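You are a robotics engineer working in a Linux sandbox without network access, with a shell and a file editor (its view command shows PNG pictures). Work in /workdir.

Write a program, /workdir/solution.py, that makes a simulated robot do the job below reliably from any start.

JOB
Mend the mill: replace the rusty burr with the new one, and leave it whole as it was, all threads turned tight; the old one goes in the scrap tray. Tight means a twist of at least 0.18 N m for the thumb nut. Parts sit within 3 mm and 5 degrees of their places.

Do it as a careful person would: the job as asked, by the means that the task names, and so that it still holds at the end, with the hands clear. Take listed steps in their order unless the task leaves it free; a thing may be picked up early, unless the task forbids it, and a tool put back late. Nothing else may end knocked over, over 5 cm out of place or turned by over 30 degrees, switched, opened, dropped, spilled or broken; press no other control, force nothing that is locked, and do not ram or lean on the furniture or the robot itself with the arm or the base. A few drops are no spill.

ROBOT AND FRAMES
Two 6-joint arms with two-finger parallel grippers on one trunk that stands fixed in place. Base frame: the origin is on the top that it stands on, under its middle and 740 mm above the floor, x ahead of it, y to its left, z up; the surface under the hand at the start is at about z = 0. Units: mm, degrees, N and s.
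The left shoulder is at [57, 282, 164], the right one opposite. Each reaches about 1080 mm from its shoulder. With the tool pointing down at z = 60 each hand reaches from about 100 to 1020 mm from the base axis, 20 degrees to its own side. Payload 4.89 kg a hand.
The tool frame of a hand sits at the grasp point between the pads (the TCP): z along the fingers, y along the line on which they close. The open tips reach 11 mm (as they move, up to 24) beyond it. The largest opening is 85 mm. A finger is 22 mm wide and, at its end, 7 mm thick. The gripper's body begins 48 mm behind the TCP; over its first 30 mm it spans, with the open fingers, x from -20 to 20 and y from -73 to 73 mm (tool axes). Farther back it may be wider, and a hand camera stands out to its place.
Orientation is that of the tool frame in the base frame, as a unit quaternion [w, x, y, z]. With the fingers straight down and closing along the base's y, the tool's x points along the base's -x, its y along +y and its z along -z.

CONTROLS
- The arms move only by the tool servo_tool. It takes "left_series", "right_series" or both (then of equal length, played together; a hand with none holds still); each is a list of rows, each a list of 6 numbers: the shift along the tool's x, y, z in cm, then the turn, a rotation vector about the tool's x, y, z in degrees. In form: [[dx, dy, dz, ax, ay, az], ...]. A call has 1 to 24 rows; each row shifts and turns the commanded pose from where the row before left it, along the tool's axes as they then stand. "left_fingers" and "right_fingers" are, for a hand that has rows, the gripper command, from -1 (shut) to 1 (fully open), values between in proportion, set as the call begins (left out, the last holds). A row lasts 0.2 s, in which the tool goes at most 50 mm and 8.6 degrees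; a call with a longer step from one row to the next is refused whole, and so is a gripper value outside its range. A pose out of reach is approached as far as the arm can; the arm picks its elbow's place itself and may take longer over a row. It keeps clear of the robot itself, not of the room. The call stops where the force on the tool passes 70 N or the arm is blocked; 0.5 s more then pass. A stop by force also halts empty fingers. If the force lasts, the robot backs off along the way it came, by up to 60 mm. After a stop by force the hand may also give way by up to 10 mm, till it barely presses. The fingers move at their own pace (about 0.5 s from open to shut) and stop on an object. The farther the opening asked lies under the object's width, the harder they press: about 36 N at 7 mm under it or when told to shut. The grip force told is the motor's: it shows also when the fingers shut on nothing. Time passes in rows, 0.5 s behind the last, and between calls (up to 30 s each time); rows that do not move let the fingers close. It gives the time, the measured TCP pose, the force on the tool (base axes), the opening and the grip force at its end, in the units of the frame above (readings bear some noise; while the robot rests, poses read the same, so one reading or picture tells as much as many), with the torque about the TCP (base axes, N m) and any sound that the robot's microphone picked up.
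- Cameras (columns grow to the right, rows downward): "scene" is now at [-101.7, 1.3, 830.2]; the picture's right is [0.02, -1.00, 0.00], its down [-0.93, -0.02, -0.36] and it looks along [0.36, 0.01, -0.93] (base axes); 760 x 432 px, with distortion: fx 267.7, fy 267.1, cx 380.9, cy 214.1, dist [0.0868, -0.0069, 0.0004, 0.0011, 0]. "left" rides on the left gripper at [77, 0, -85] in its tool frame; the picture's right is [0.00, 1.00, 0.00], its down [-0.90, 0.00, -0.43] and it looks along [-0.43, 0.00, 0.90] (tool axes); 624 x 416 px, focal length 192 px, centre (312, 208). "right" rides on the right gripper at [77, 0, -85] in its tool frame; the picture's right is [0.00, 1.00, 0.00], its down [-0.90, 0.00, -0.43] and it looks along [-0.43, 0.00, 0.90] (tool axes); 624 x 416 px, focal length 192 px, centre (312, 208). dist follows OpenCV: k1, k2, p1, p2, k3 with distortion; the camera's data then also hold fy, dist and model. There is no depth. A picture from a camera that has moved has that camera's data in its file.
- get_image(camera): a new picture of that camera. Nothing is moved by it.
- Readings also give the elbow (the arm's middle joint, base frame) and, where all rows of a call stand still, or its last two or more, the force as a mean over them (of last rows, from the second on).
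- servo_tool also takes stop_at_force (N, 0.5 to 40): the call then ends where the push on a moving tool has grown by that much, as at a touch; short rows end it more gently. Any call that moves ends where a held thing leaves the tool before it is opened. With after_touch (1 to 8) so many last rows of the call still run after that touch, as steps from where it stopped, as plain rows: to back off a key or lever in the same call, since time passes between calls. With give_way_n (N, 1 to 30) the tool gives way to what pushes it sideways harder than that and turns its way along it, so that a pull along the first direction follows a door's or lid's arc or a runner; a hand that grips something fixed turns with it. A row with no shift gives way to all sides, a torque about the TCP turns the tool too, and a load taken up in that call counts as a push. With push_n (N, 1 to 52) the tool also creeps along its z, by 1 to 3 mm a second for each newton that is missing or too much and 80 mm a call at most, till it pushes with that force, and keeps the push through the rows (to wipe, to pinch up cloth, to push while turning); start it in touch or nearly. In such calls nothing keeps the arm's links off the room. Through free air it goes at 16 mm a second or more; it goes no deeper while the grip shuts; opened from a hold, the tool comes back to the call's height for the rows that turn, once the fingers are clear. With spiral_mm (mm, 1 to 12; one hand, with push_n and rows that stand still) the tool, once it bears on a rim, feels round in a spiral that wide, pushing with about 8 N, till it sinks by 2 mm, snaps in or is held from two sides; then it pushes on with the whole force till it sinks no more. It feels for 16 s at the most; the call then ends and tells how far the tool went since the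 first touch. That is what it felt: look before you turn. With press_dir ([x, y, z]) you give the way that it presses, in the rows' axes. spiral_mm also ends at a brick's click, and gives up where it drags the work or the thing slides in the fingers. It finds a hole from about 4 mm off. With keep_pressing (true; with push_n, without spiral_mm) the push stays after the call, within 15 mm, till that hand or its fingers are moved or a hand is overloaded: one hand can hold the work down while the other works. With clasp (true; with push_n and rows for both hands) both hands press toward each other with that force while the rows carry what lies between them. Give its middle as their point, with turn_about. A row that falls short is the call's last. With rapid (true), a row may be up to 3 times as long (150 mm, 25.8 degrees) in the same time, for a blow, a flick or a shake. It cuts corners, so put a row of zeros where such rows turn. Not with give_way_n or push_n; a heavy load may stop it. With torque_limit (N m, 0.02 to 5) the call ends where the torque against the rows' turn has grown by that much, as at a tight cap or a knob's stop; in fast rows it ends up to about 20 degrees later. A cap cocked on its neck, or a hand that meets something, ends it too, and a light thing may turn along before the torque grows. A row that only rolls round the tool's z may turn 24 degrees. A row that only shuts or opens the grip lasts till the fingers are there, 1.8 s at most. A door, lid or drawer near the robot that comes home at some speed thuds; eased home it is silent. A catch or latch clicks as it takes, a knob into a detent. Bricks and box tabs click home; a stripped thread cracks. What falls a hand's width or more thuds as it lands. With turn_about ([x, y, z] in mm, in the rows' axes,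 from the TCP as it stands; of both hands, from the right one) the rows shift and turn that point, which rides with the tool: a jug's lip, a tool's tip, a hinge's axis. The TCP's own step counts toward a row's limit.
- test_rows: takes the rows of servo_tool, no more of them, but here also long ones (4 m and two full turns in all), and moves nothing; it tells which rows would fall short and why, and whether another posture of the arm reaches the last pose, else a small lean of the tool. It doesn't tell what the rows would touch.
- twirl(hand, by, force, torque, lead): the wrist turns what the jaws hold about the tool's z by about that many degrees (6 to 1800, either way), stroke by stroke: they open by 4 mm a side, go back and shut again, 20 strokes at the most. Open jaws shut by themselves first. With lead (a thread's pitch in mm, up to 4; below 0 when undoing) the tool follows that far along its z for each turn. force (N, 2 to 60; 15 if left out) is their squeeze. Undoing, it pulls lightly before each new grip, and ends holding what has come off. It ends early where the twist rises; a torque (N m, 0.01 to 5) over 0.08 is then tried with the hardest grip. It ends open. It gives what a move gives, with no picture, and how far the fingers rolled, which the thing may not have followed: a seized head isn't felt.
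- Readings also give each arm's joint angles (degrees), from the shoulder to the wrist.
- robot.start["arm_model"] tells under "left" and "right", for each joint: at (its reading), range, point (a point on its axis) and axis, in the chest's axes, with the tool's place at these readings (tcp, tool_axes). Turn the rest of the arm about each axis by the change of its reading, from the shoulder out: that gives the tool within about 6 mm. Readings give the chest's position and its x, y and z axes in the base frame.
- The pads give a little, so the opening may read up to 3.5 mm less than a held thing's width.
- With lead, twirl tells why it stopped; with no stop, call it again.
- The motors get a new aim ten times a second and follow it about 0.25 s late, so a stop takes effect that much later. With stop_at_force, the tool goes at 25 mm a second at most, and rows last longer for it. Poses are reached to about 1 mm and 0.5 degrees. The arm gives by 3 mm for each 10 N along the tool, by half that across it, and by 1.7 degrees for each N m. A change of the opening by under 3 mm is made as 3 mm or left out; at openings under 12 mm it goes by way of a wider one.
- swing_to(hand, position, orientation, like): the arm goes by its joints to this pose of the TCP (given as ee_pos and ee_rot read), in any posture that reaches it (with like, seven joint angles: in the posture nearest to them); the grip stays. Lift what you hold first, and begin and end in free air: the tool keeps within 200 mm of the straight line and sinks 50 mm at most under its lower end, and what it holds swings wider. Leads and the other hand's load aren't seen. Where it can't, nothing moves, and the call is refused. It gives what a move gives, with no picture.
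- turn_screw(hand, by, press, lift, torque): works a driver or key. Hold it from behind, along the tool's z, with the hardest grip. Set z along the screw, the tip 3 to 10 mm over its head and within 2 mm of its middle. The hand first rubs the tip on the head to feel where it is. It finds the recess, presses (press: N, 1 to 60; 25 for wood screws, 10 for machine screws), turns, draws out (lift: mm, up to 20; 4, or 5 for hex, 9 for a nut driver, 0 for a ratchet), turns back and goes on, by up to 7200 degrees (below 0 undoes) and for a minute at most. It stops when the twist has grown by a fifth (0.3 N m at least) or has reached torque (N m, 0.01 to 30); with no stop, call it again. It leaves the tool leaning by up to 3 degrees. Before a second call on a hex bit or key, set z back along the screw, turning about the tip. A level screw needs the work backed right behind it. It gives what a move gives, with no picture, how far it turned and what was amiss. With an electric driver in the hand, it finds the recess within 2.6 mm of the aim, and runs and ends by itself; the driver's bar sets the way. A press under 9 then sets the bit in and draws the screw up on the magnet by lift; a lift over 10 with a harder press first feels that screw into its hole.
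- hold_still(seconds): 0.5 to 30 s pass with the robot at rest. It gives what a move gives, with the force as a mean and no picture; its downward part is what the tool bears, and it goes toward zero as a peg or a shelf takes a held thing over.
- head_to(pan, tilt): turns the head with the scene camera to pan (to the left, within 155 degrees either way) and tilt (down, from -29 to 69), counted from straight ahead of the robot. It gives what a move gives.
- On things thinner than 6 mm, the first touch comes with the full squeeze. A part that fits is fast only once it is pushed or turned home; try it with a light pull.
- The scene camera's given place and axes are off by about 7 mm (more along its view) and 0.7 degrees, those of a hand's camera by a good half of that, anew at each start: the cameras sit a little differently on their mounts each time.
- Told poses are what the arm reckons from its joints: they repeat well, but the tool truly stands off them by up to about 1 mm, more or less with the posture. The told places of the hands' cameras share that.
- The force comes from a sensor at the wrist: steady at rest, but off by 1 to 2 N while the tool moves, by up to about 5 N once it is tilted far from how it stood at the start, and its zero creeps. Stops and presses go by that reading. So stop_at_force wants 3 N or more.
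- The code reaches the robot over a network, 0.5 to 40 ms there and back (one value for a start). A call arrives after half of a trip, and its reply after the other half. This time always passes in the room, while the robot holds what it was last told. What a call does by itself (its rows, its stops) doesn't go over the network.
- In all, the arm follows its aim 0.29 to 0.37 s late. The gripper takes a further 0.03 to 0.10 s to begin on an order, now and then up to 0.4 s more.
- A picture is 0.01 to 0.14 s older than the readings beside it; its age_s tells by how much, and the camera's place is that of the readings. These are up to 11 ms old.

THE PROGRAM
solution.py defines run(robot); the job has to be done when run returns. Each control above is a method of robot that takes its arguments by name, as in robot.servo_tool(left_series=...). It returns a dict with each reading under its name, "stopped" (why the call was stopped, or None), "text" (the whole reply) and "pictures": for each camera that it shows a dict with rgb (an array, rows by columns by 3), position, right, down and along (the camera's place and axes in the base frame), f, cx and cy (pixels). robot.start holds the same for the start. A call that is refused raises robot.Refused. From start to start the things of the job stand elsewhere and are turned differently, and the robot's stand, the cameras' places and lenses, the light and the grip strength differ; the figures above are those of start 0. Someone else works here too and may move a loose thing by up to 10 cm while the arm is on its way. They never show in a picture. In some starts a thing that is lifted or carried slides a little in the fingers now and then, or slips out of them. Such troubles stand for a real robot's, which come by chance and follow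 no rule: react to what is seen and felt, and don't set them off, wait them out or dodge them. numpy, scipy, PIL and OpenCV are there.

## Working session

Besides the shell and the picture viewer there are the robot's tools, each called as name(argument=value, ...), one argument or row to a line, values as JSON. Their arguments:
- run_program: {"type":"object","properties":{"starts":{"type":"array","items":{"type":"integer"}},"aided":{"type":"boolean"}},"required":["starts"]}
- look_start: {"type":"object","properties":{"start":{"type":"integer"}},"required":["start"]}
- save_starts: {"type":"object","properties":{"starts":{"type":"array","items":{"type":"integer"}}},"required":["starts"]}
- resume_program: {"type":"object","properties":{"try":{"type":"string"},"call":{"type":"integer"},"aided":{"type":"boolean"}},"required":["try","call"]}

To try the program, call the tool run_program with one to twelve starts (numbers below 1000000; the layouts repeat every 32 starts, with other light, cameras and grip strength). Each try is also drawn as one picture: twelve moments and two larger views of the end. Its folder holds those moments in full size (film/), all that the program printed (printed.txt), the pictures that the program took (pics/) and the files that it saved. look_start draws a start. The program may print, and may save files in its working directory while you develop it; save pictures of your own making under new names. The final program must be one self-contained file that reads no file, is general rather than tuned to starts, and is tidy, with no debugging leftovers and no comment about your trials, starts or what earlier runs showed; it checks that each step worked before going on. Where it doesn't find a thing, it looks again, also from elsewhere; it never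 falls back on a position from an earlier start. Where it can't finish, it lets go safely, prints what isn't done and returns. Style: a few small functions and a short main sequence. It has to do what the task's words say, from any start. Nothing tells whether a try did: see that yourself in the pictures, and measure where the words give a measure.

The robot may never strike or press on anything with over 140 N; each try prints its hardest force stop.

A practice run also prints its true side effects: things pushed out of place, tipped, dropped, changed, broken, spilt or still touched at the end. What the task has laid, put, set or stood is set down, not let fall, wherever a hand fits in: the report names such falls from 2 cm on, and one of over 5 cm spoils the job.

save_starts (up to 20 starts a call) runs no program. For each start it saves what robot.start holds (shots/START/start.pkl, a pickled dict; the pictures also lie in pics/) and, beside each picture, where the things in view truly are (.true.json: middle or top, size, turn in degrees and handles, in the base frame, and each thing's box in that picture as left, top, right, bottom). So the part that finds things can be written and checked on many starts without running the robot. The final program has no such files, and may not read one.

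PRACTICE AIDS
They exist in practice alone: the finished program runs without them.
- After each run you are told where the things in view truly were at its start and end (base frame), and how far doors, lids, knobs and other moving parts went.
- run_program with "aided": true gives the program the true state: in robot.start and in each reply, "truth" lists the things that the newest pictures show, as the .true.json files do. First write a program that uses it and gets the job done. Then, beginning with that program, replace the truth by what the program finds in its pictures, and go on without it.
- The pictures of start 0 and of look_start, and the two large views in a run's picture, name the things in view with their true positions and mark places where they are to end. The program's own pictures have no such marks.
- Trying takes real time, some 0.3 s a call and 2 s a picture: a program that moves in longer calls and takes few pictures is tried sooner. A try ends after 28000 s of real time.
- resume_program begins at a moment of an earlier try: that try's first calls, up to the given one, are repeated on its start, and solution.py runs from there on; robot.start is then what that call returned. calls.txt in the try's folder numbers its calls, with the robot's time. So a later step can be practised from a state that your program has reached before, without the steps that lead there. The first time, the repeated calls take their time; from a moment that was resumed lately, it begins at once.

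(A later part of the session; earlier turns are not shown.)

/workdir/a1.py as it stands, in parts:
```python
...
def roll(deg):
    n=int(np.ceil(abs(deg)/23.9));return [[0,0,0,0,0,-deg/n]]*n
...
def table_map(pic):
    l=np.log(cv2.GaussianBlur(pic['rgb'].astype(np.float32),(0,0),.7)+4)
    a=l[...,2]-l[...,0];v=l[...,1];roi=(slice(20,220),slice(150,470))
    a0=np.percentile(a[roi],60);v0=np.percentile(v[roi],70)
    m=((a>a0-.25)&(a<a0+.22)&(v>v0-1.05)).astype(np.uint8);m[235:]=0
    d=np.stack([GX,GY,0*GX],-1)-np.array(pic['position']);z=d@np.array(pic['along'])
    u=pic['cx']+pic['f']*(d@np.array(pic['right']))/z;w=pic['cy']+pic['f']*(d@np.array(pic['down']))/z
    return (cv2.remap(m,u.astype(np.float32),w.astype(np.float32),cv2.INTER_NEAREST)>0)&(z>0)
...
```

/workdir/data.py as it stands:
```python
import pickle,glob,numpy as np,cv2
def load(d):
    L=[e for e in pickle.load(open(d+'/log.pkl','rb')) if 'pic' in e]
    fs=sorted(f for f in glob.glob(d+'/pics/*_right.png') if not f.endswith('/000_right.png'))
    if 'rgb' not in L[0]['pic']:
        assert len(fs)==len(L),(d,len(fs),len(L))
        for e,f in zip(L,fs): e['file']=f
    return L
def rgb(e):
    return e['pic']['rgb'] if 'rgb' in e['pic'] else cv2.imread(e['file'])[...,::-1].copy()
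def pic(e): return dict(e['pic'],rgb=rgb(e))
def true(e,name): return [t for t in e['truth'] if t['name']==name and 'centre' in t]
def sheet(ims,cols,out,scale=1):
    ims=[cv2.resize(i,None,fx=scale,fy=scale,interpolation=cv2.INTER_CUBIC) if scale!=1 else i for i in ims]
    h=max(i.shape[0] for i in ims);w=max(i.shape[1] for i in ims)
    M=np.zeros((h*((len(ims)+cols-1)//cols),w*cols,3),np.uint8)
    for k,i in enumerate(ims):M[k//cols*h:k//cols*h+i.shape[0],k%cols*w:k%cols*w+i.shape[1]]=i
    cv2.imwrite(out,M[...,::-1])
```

View /tmp/a.png

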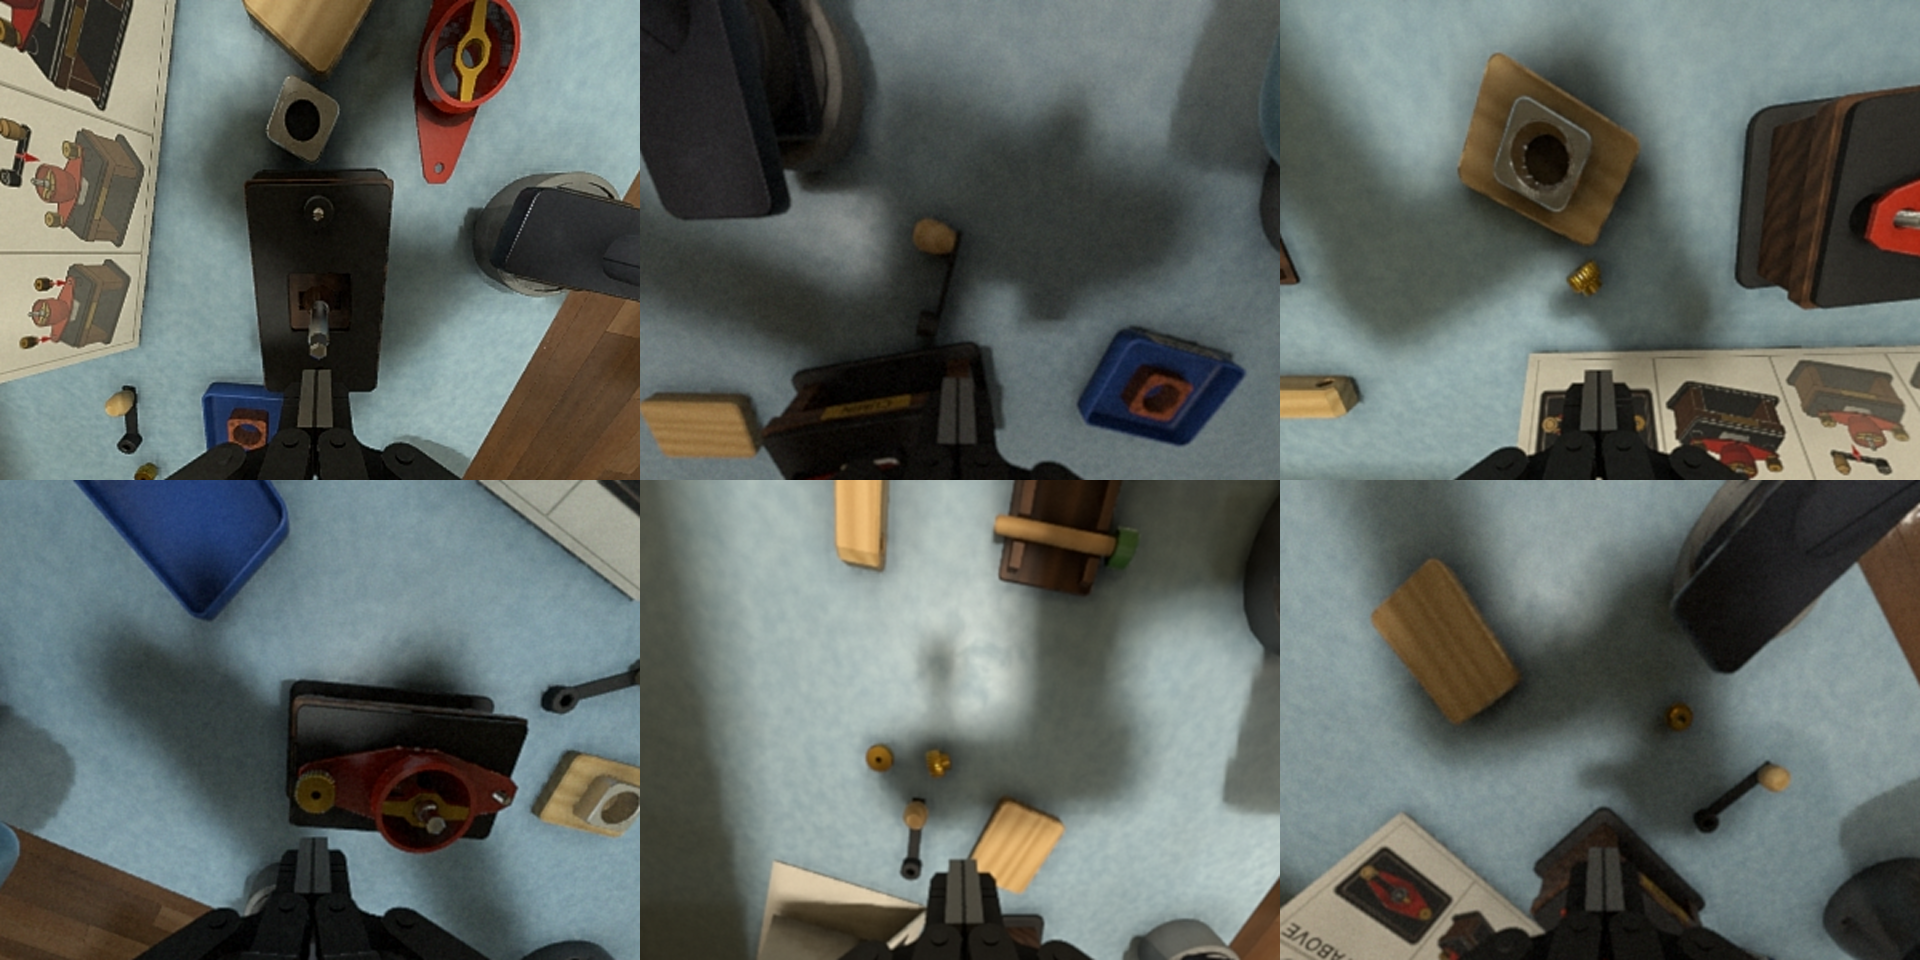

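```bash
cd /workdir; python - <<'E'
from data import *
L=load('runs/019_start4')
ims=[rgb(L[i])[40:340,162:462] for i in (7,10,12,14,16,19,77,23,34,37,68,41)]
sheet(ims,4,'/tmp/a.png',1.7)
ims=[rgb(L[i])[40:340,162:462] for i in (42,43,46,53,54,56,58,59,61,67,94,95)]
sheet(ims,4,'/tmp/b.png',1.7)
E
```

```text
(no output)
```

View /tmp/a.png

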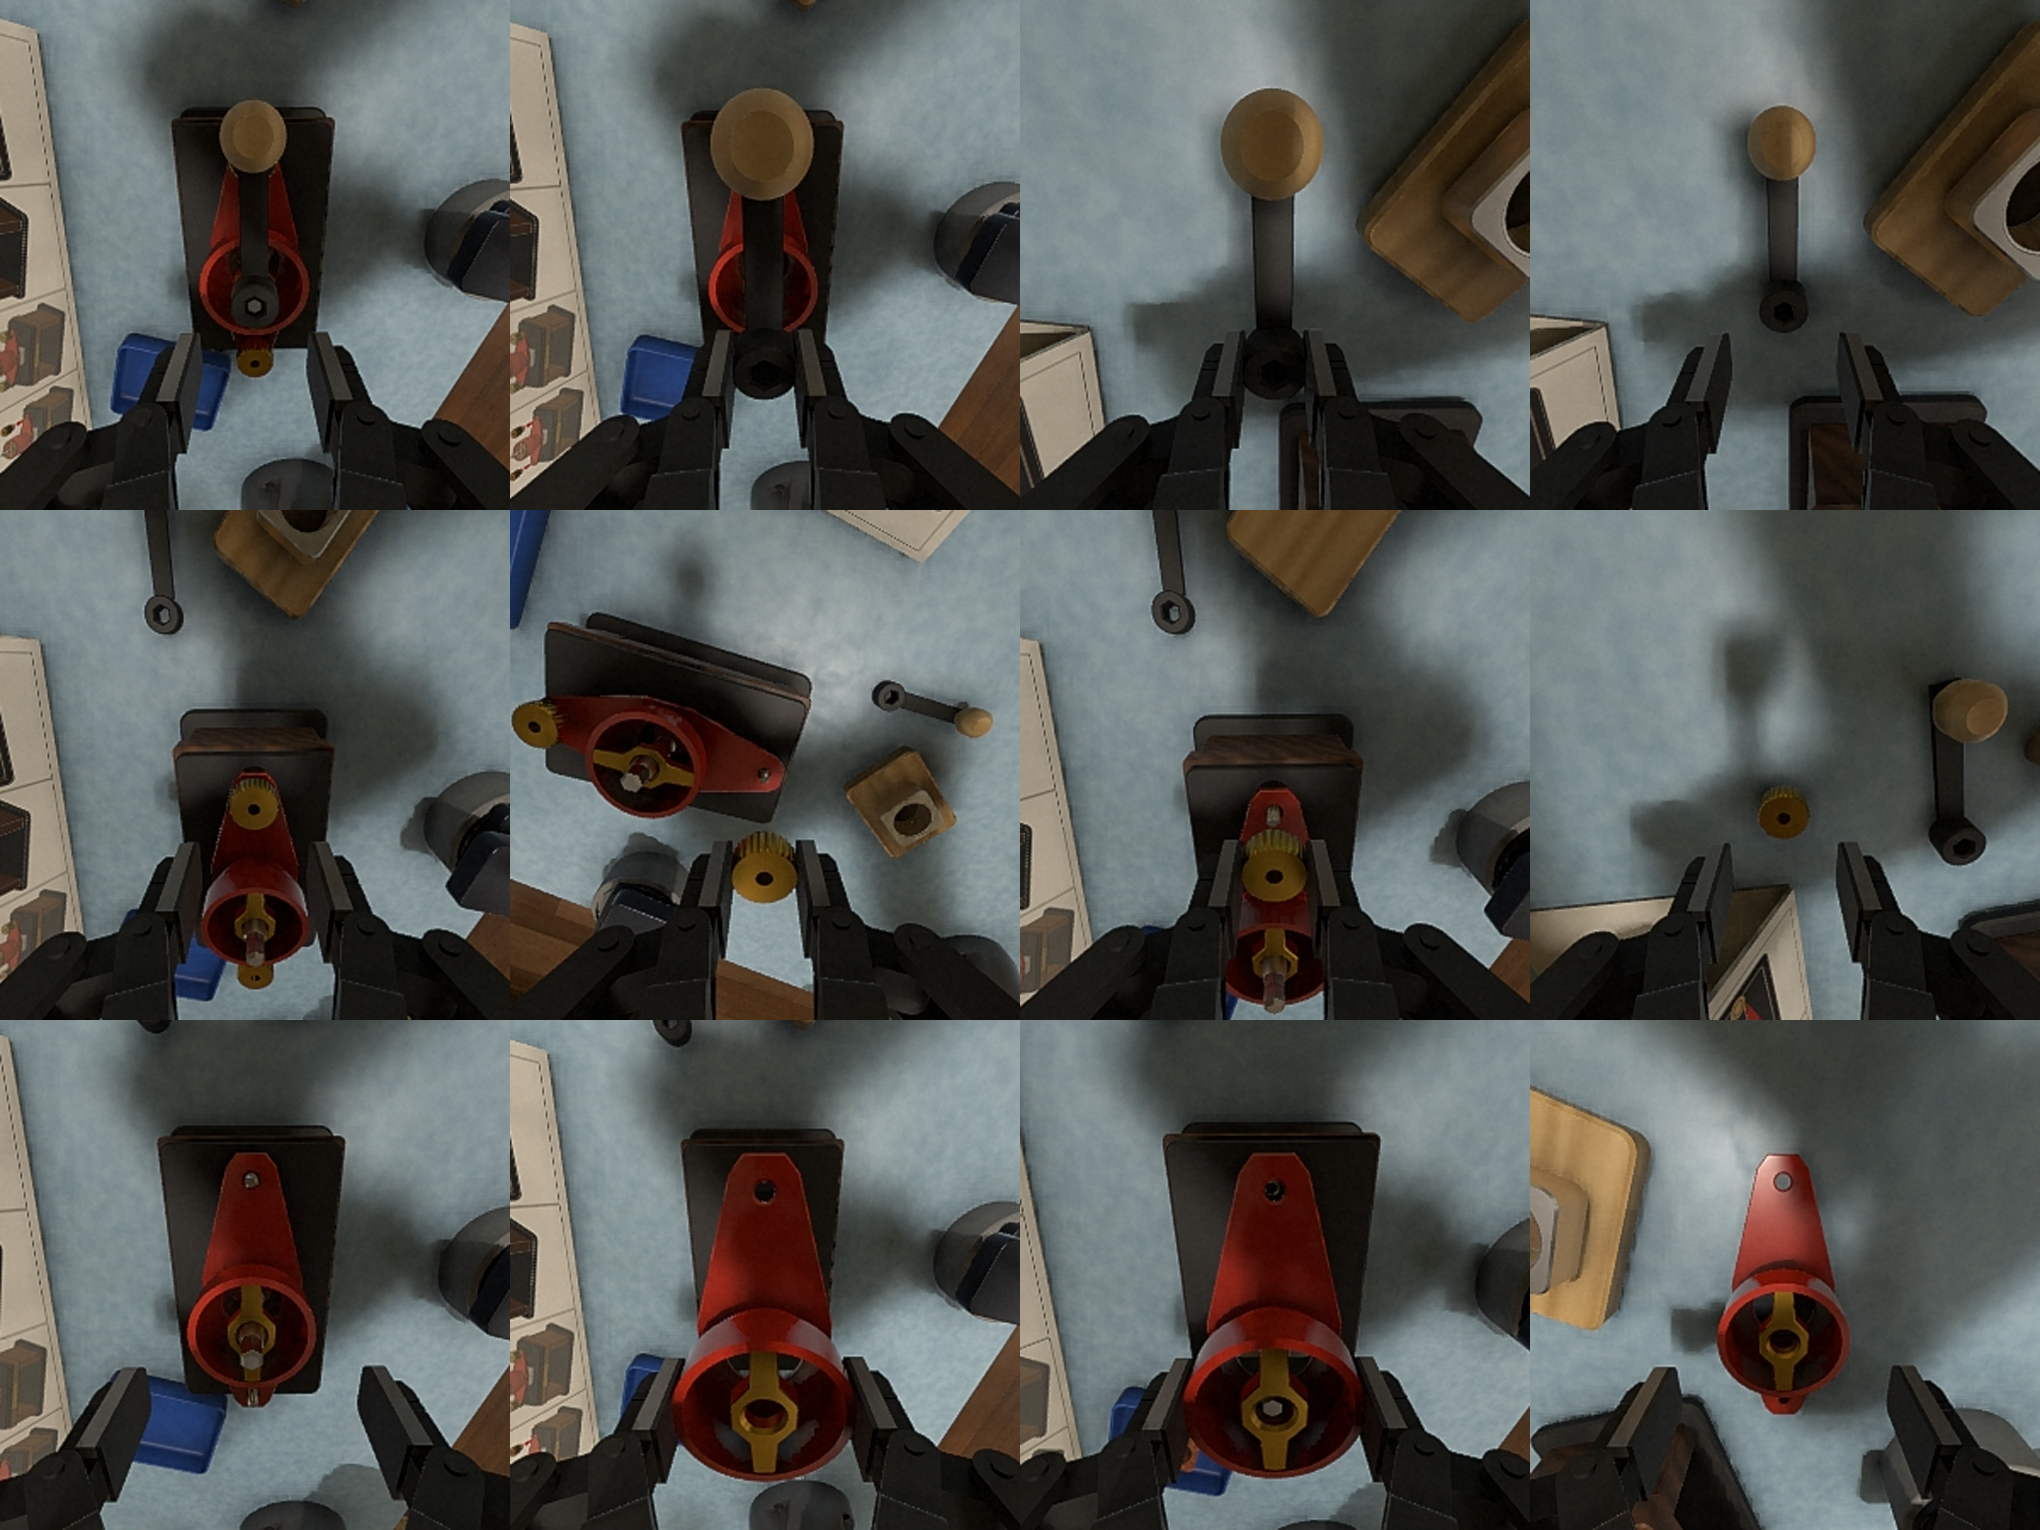

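View /tmp/b.png

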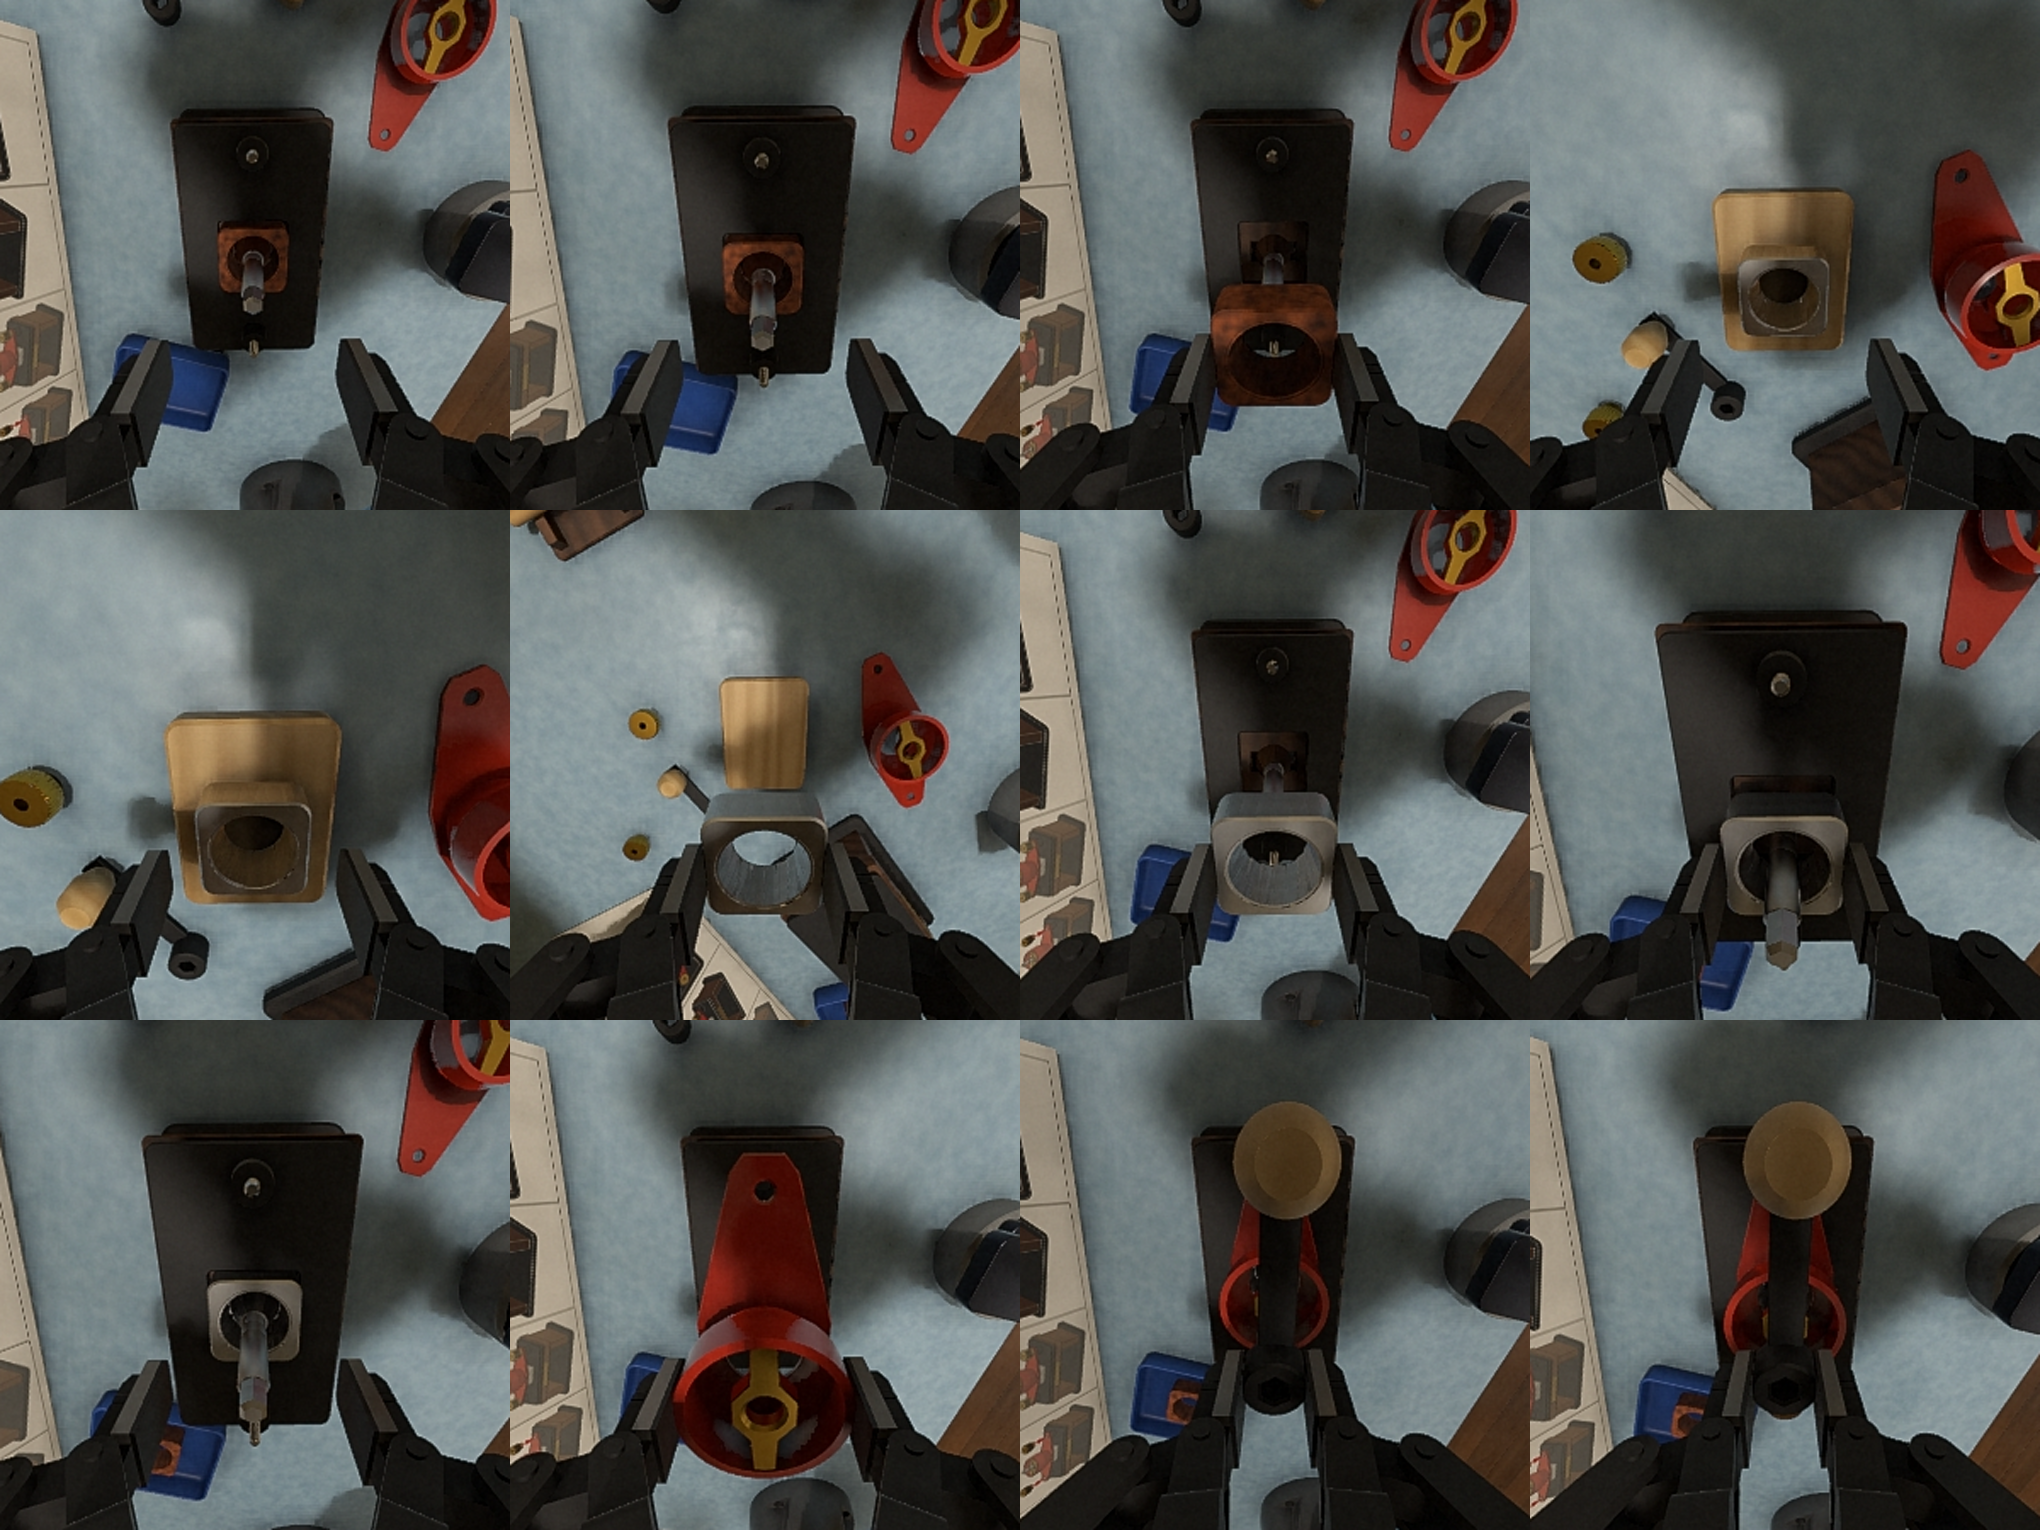

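```bash
cd /workdir; cat > eng.py <<'E'
import cv2
import numpy as np
from scipy.spatial.transform import Rotation


def frame(position=(0, 0, 0), yaw=0.0, rotation=None):
    pose = np.eye(4)
    pose[:3, :3] = Rotation.from_euler("z", yaw, degrees=True).as_matrix() if rotation is None else rotation
    pose[:3, 3] = position
    return pose


def turn(x=0.0, y=0.0, z=0.0):
    return frame(rotation=Rotation.from_rotvec([x, y, z], degrees=True).as_matrix())


def apply(pose, points):
    return points @ pose[:3, :3].T + pose[:3, 3]


def unit(vectors):
    return vectors / np.maximum(np.linalg.norm(vectors, axis=-1, keepdims=True), 1e-9)


inv = np.linalg.inv


def circle(radius, corners=32):
    angle = np.arange(corners) * 2 * np.pi / corners
    return radius * np.c_[np.cos(angle), np.sin(angle)]


def rounded(half_x, half_y, radius):
    angle = np.radians([quarter + step for quarter in (0, 90, 180, 270) for step in (0, 30, 60, 90)])
    corner = np.repeat([[1, 1], [-1, 1], [-1, -1], [1, -1]], 4, axis=0) * [half_x - radius, half_y - radius]
    return corner + radius * np.c_[np.cos(angle), np.sin(angle)]


def box(half_x, half_y):
    return np.array([[1, 1], [-1, 1], [-1, -1], [1, -1.0]]) * [half_x, half_y]


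def solid(outline, heights, colour=None, scales=1.0, at=(0, 0)):
    scales = np.broadcast_to(scales, len(heights))
    return np.array([np.c_[outline * s + at, np.full(len(outline), z)] for z, s in zip(heights, scales)]), colour


def mark(outline, height, facing=1, at=(0, 0)):
    return np.c_[outline + at, np.full(len(outline), height)], np.array([0.0, 0.0, facing])


class Shape:
    def __init__(self, solids, marks=(), spacing=2.5, counts=None):
        edges, self.hulls, self.solids = [], [], solids
        for rings, colour in solids:
            ahead = np.roll(rings, -1, axis=1)
            sides = unit(np.cross(ahead[:-1] - rings[:-1], rings[1:] - rings[:-1]))
            up = np.tile([0.0, 0.0, 1.0], (1, rings.shape[1], 1))
            faces = np.concatenate([-up, sides, up])
            edges.append(np.concatenate([rings, ahead, faces[:-1], faces[1:]], 2).reshape(-1, 12))
            edges.append(np.concatenate([rings[:-1], rings[1:], sides, np.roll(sides, 1, axis=1)], 2).reshape(-1, 12))
            normals = np.vstack([sides.reshape(-1, 3), [[0, 0, -1], [0, 0, 1]]])
            self.hulls.append((normals, (rings.reshape(-1, 3) @ normals.T).max(0)))
        for ring, facing in marks:
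            edges.append(np.c_[ring, np.roll(ring, -1, axis=0), np.tile(facing, (len(ring), 1)), np.zeros_like(ring)])
        self.group = np.concatenate([np.full(len(e), i) for i, e in enumerate(edges)])
        edges = np.vstack(edges)
        if counts is None:
            counts = np.maximum(1, np.round(np.linalg.norm(edges[:, 3:6] - edges[:, :3], axis=1) / spacing)).astype(int)
        self.counts = counts
        self.group = np.repeat(self.group, counts)
        share = np.concatenate([(np.arange(n) + 0.5) / n for n in counts])[:, None]
        start, end, self.left, self.right = np.hsplit(np.repeat(edges, counts, axis=0), 4)
        self.points, self.tangents = start + share * (end - start), unit(end - start)
        self.sharp = (self.left * self.right).sum(1) < 0.5

    def hides(self, eye, points, margin):
        hidden = np.zeros(len(points), bool)
        for normals, offsets in self.hulls:
            room = offsets + margin - normals @ eye
            rate = (points - eye) @ normals.T
            with np.errstate(divide="ignore", invalid="ignore"):
                meet = room / rate
            enter = np.where(rate < 0, meet, 0).max(1, initial=0)
            hidden |= enter < np.where(rate >= 0, meet, 1).min(1, initial=1)
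        return hidden

    def seen_edges(self, eye):
        sight = eye - self.points
        left, right = (self.left * sight).sum(1) > 0, (self.right * sight).sum(1) > 0
        index = np.flatnonzero((left != right) | (left & self.sharp))
        return index[~self.hides(eye, self.points[index], -0.2)]


def finger_reach(opening):
    return np.sqrt(57.15 ** 2 - (opening / 2 - 4.93) ** 2) - 32.5


def gripper_shape(opening):
    tip, solids = finger_reach(opening), [solid(box(20, 73), (-120, -48))]
    for side in (1, -1):
        solids.append(solid(box(11.5, 4.2), (tip - 38, tip), at=(0, side * (opening / 2 + 4))))
        solids.append(solid(box(19, 32), (-60, tip - 35), at=(0, side * (opening / 2 + 28))))
    return Shape(solids, spacing=6)


class View:
    correction = np.eye(4)

    def __init__(self, picture, tool, opening):
        self.rgb = picture["rgb"].astype(np.float32)
        self.f, self.centre = picture["f"], np.array([picture["cx"], picture["cy"]]) - 0.5
        axes = np.array([picture["right"], picture["down"], picture["along"]]).T
        self.told = frame(picture["position"], rotation=Rotation.from_matrix(axes).as_matrix())
        self.tool, self.blockers = tool, [(gripper_shape(opening), tool)]

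    def camera(self):
        return self.told @ self.correction

    def project(self, points):
        local = apply(inv(self.camera()), points)
        return local[..., :2] * (self.f / np.maximum(local[..., 2:], 1.0)) + self.centre

    def clear(self, points, others=()):
        pixels = self.project(points)
        clear = ((pixels > 3) & (pixels < np.array(self.rgb.shape[1::-1]) - 4)).all(1)
        for shape, pose in [*self.blockers, *others]:
            back = inv(pose)
            clear &= ~shape.hides(apply(back, self.camera()[:3, 3]), apply(back, points + 2 * unit(self.camera()[:3, 3] - points)), 0.7)
        return clear

    def outline(self, shape, pose, others=()):
        index = shape.seen_edges(apply(inv(pose), self.camera()[:3, 3]))
        index = index[self.clear(apply(pose, shape.points[index]), others)]
        points = apply(pose, shape.points[index])
        pixels = self.project(points)
        along = self.project(points + shape.tangents[index] @ pose[:3, :3].T) - pixels
        return index, points, pixels, unit(along)[:, ::-1] * [1, -1]

    def edge_offsets(self, pixels, normals, reach):
        steps = np.arange(-reach - 1.5, reach + 1.6, 0.5)
        tangents = normals[:, ::-1] * [1, -1]
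        profile = 0
        for shift in (-0.8, 0, 0.8):
            at = ((pixels + shift * tangents)[:, None] + steps[:, None] * normals[:, None]).astype(np.float32)
            profile = profile + cv2.remap(self.rgb, at, None, cv2.INTER_CUBIC, borderMode=cv2.BORDER_REPLICATE) / 3
        slope = np.linalg.norm(profile[:, 3:] - profile[:, :-3], axis=2)
        level = np.linalg.norm(profile[:, 3:] + profile[:, :-3], axis=2)[:, 1:-1] / 2
        before, peak, after = slope[:, :-2], slope[:, 1:-1], slope[:, 2:]
        place = steps[2:-3] + 0.25 + 0.25 * (after - before) / np.maximum(2 * peak - before - after, 1e-6)
        contrast = peak / (level + 60)
        strength = np.where((peak >= before) & (peak > after), contrast ** 2 / (contrast ** 2 + 0.1 ** 2), 0)
        best = (strength * np.exp(-0.5 * np.clip(place / reach, -9, 9) ** 2)).argmax(1)[:, None]
        return np.take_along_axis(np.clip(place, -9, 9), best, 1)[:, 0], np.take_along_axis(strength, best, 1)[:, 0]
E
cat > dims.py <<'E'
from eng import *
D=dict(px=85,py=50,pz=86,pr=5,wx=87,wy=52,wz0=70,wz1=80,bx=95,by=60,bz=10,br=10,
 pocket=24,post=9,
 f0=30,f1x=24,f1y=28,f2x=72,f2y=12,f3x=78,f3y=6,cup=30,cupi=26,cupz=42,hole=4,fz=4,
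 nr=13,nz=20,nh=8,nc=8,nhole=3,
 b=23,brad=7,bh=18,bl=14,bhz=22,
 hub=12,hubz=14,armw=7,armz=5,arml=85,kx=75,k0=8,k1=12,k2=12,k3=8,kz1=14,kz2=30,kz3=36,hex=6,
 mx=50,my=37.5,mr=8,tx=60,ty=50,tr=10,tz=28,ti=3)
def build(D,old=None):
    globals().update(D)
    fl=np.array([[f3x,-f3y],[f3x,f3y],[f2x,f2y],[f1x,f1y],[0,f0],[-f1x,f1y],[-f2x,f2y],[-f3x,f3y],[-f3x,-f3y],[-f2x,-f2y],[-f1x,-f1y],[0,-f0],[f1x,-f1y],[f2x,-f2y]],float)
    S={'mill body':([solid(rounded(bx,by,br),(0,bz)),solid(rounded(wx,wy,4),(wz0,wz1)),solid(rounded(px,py,pr),(wz1,pz)),solid(box(78,44),(bz,wz0))],[mark(box(pocket,pocket),pz)],4),
     'red hopper':([solid(fl,(0,fz)),solid(circle(cup,48),(fz,cupz))],[mark(circle(cupi,48),cupz),mark(circle(hole,12),fz,at=(66,0)),mark(circle(hole,12),fz,at=(-66,0))],2.5),
     'thumb nut':([solid(circle(nc,24),(0,nh)),solid(circle(nr),(nh,nz))],[mark(circle(nhole,12),nz),mark(circle(nhole,12),0,-1)],2),
     'new burr':([solid(rounded(b,b,brad),(0,bhz))],[mark(circle(bh,40),bhz),mark(circle(bl),0,-1)],2.5),
     'mill crank':([solid(circle(hub),(0,hubz)),solid(box(arml/2,armw),(0,armz),at=(arml/2,0)),solid(circle(1),(armz,kz1,kz2,kz3),scales=(k0,k1,k2,k3),at=(kx,0))],[],2.5),
     'maple block':([solid(rounded(mx,my,mr),(0,20))],[],4),
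     'scrap tray':([solid(rounded(tx,ty,tr),(0,tz))],[mark(rounded(tx-ti,ty-ti,tr-ti),tz)],4)}
    S['rusty burr']=S['new burr']
    return {k:Shape(*v,counts=old[k].counts if old else None) for k,v in S.items()}
CEN={'mill body':(0,0,57.5),'red hopper':(0,0,21),'thumb nut':(0,0,10),'new burr':(0,0,11),'rusty burr':(0,0,11),'mill crank':(37.5,0,18),'maple block':(0,0,10),'scrap tray':(0,0,14)}
def tpose(t):
    R=frame(yaw=t['yaw'])@turn(y=t['tilt'] if t['name']=='mill crank' and t['tilt']<6 else 0)
    P=frame(t['centre'])@R@frame(-np.array(CEN[t['name']],float))
    if t['tilt']==0:P[2,3]=t['foot_top_z'][0]
    return P
def view(e):
    from data import pic
    return View(pic(e),frame(e['p'],rotation=e['R']),e['w'])
def things(e,S): return [(t['name'],tpose(t)) for t in e['truth'] if 'centre' in t and t['name'] in S and t['tilt']<6]
def draw(v,items,crop=(162,40,462,340),s=3,gain=1.5,grip=False):
    l,t,r,b=crop
    im=cv2.resize((255*(v.rgb[t:b,l:r]/255)**(1/gain)).astype(np.uint8),None,fx=s,fy=s,interpolation=cv2.INTER_CUBIC)
    def dots(px,c):
        for p in px:
            q=(p-[l,t]+.5)*s-.5
            if 0<=q[0]<im.shape[1]-1 and 0<=q[1]<im.shape[0]-1: cv2.circle(im,(int(q[0]*16),int(q[1]*16)),12,c,-1,cv2.LINE_AA,4)
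    for i,(sh,P) in enumerate(items): dots(v.outline(sh,P,items[:i]+items[i+1:])[2],(0,255,0))
    if grip:
        g,P=v.blockers[0];dots(v.project(apply(P,g.points[g.seen_edges(apply(inv(P),v.camera()[:3,3]))])),(255,0,255))
    return im
E
python - <<'E'
from dims import *;from data import *
S=build(D);L=load('runs/019_start4');ims=[]
for i in (3,19,43,54,41,14):
    v=view(L[i]);ims.append(draw(v,[(S[n],P) for n,P in things(L[i],S)],s=2.2,grip=True))
sheet(ims,3,'/tmp/a.png')
print(L[3]['pic'])
E
```

```text
{'position': array([247.6, -25. , 299.6]), 'right': array([-0.8678, -0.4969,  0.002 ]), 'down': array([-0.4478,  0.7838,  0.4303]), 'along': array([-0.2154,  0.3725, -0.9027]), 'f': 192.4, 'cx': 312.0, 'cy': 208.0, 'age_s': 0.102}
```

View /tmp/a.png

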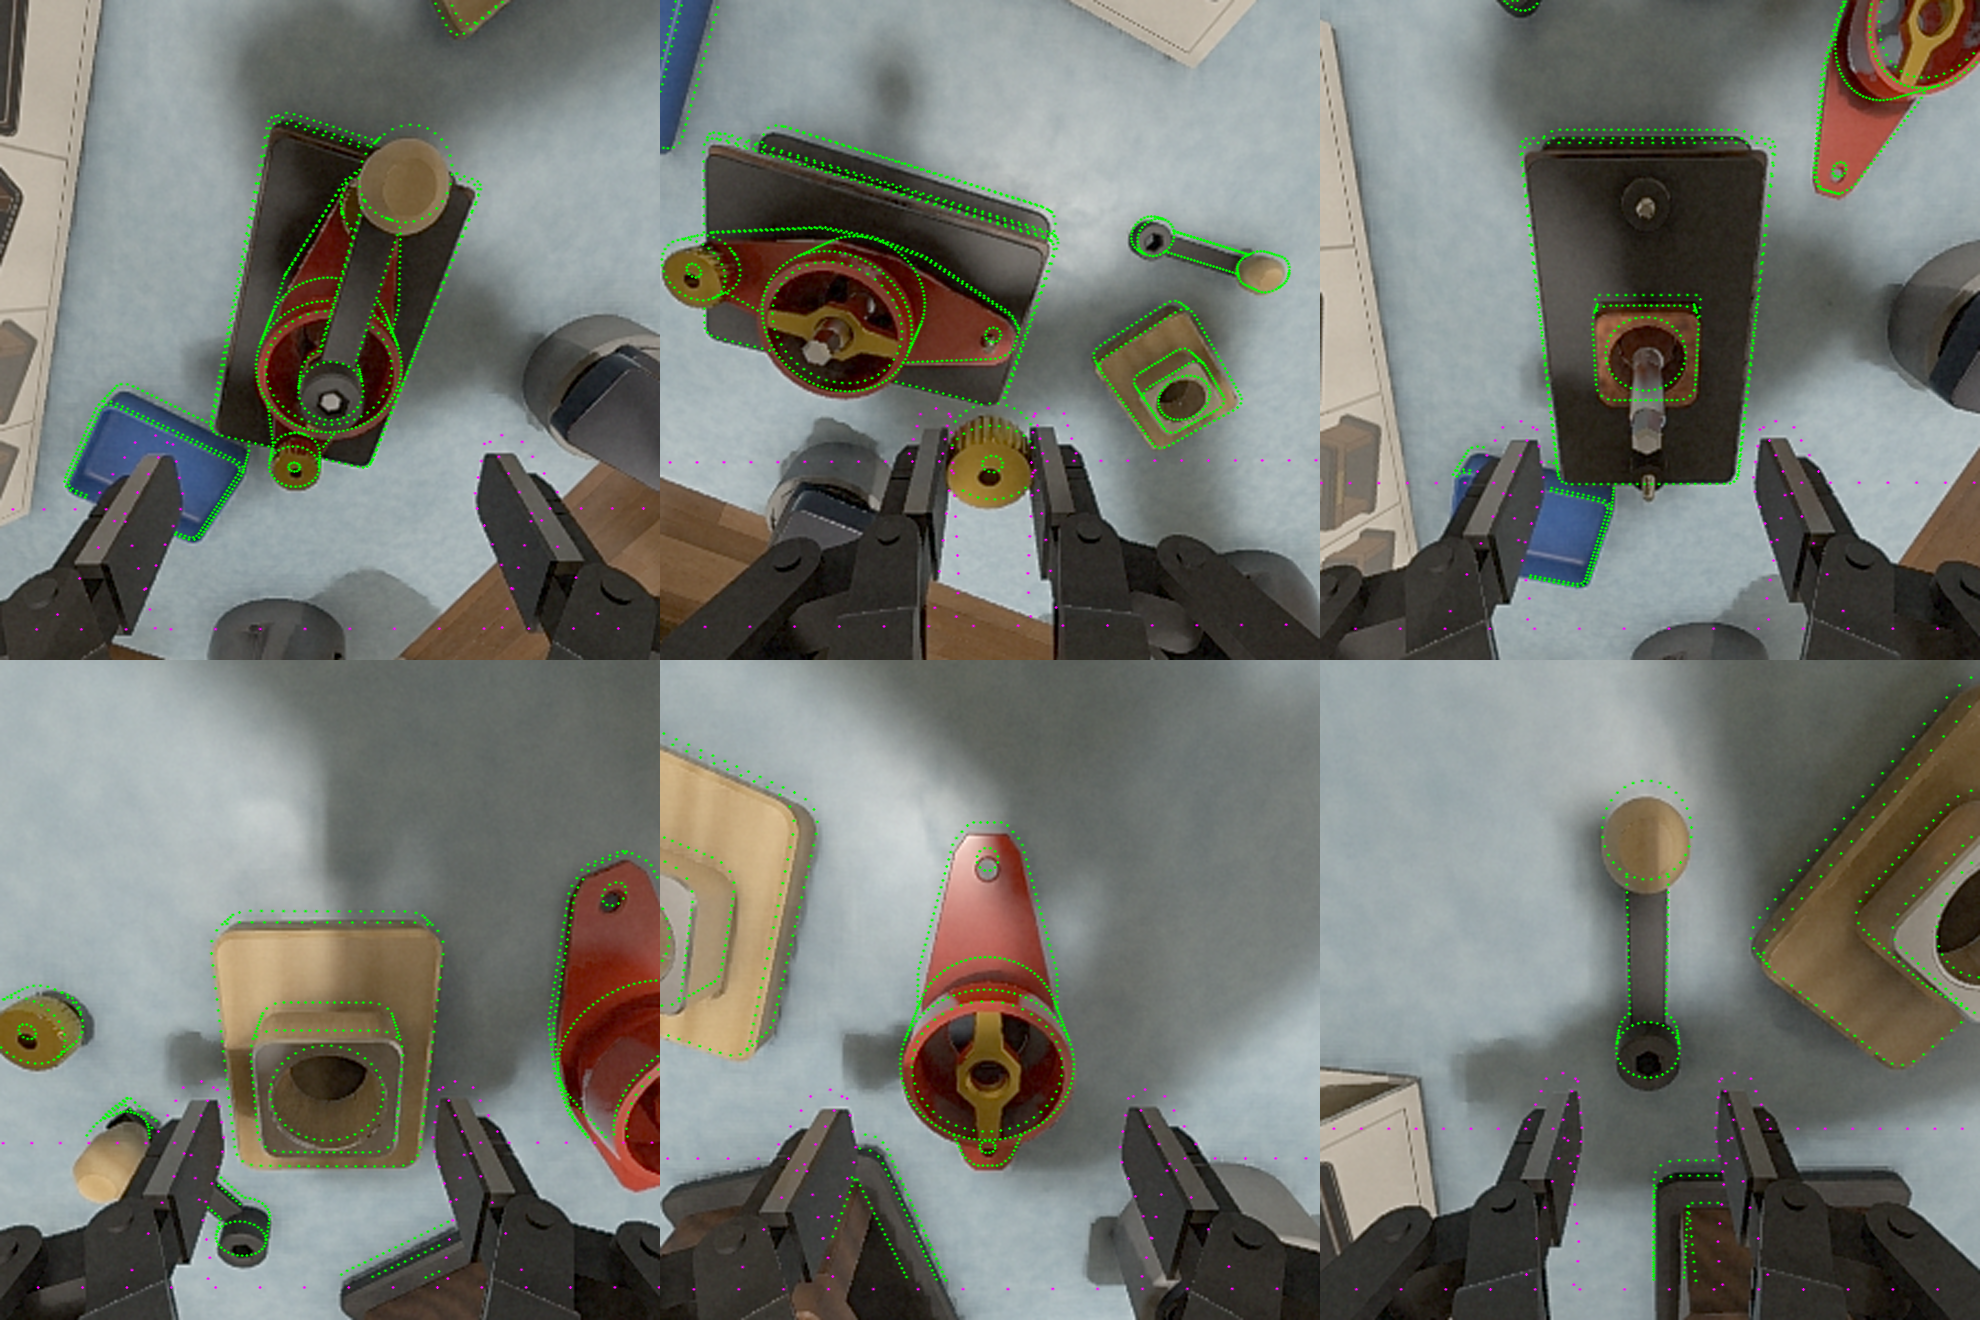

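```bash
cd /workdir; python - <<'E'
from dims import *;from data import *
import glob
c={}
for d in sorted(glob.glob('runs/019_*')):
    L=load(d)
    for i,e in enumerate(L):
        ax=np.array([e['pic'][k] for k in('right','down','along')]);cp=e['pic']['position']
        for t in e['truth']:
            if 'centre' not in t or t['name'] not in CEN: continue
            q=ax@(np.array(t['centre'])-cp);u=312+192.4*q[0]/q[2];v=208+192.4*q[1]/q[2]
            dist=np.linalg.norm(q);el=np.degrees(np.arcsin((cp[2]-t['centre'][2])/dist))
            m=max(t['size'])/q[2]*192*.55
            if q[2]>0 and m<u<624-m and m<v<245-m*.5: c.setdefault(t['name'],[]).append((el+dist*.12-t['tilt']*.3*(t['tilt']<120),d,i,u,v,m*1.3))
ims=[]
for n in('mill body','mill crank','thumb nut','red hopper'):
    seen=set()
    for s,d,i,u,v,m in sorted(c[n]):
        if d in seen: continue
        seen.add(d);im=rgb(load(d)[i]);k=190/m
        im=(255*(im/255.)**.6).astype(np.uint8)
        ims.append(cv2.warpAffine(im,np.float32([[k,0,240-k*u],[0,k,170-k*v]]),(480,340),flags=cv2.INTER_CUBIC))
        if len(seen)==4:break
sheet(ims,4,'/tmp/a.png')
E
```

```text
(no output)
```

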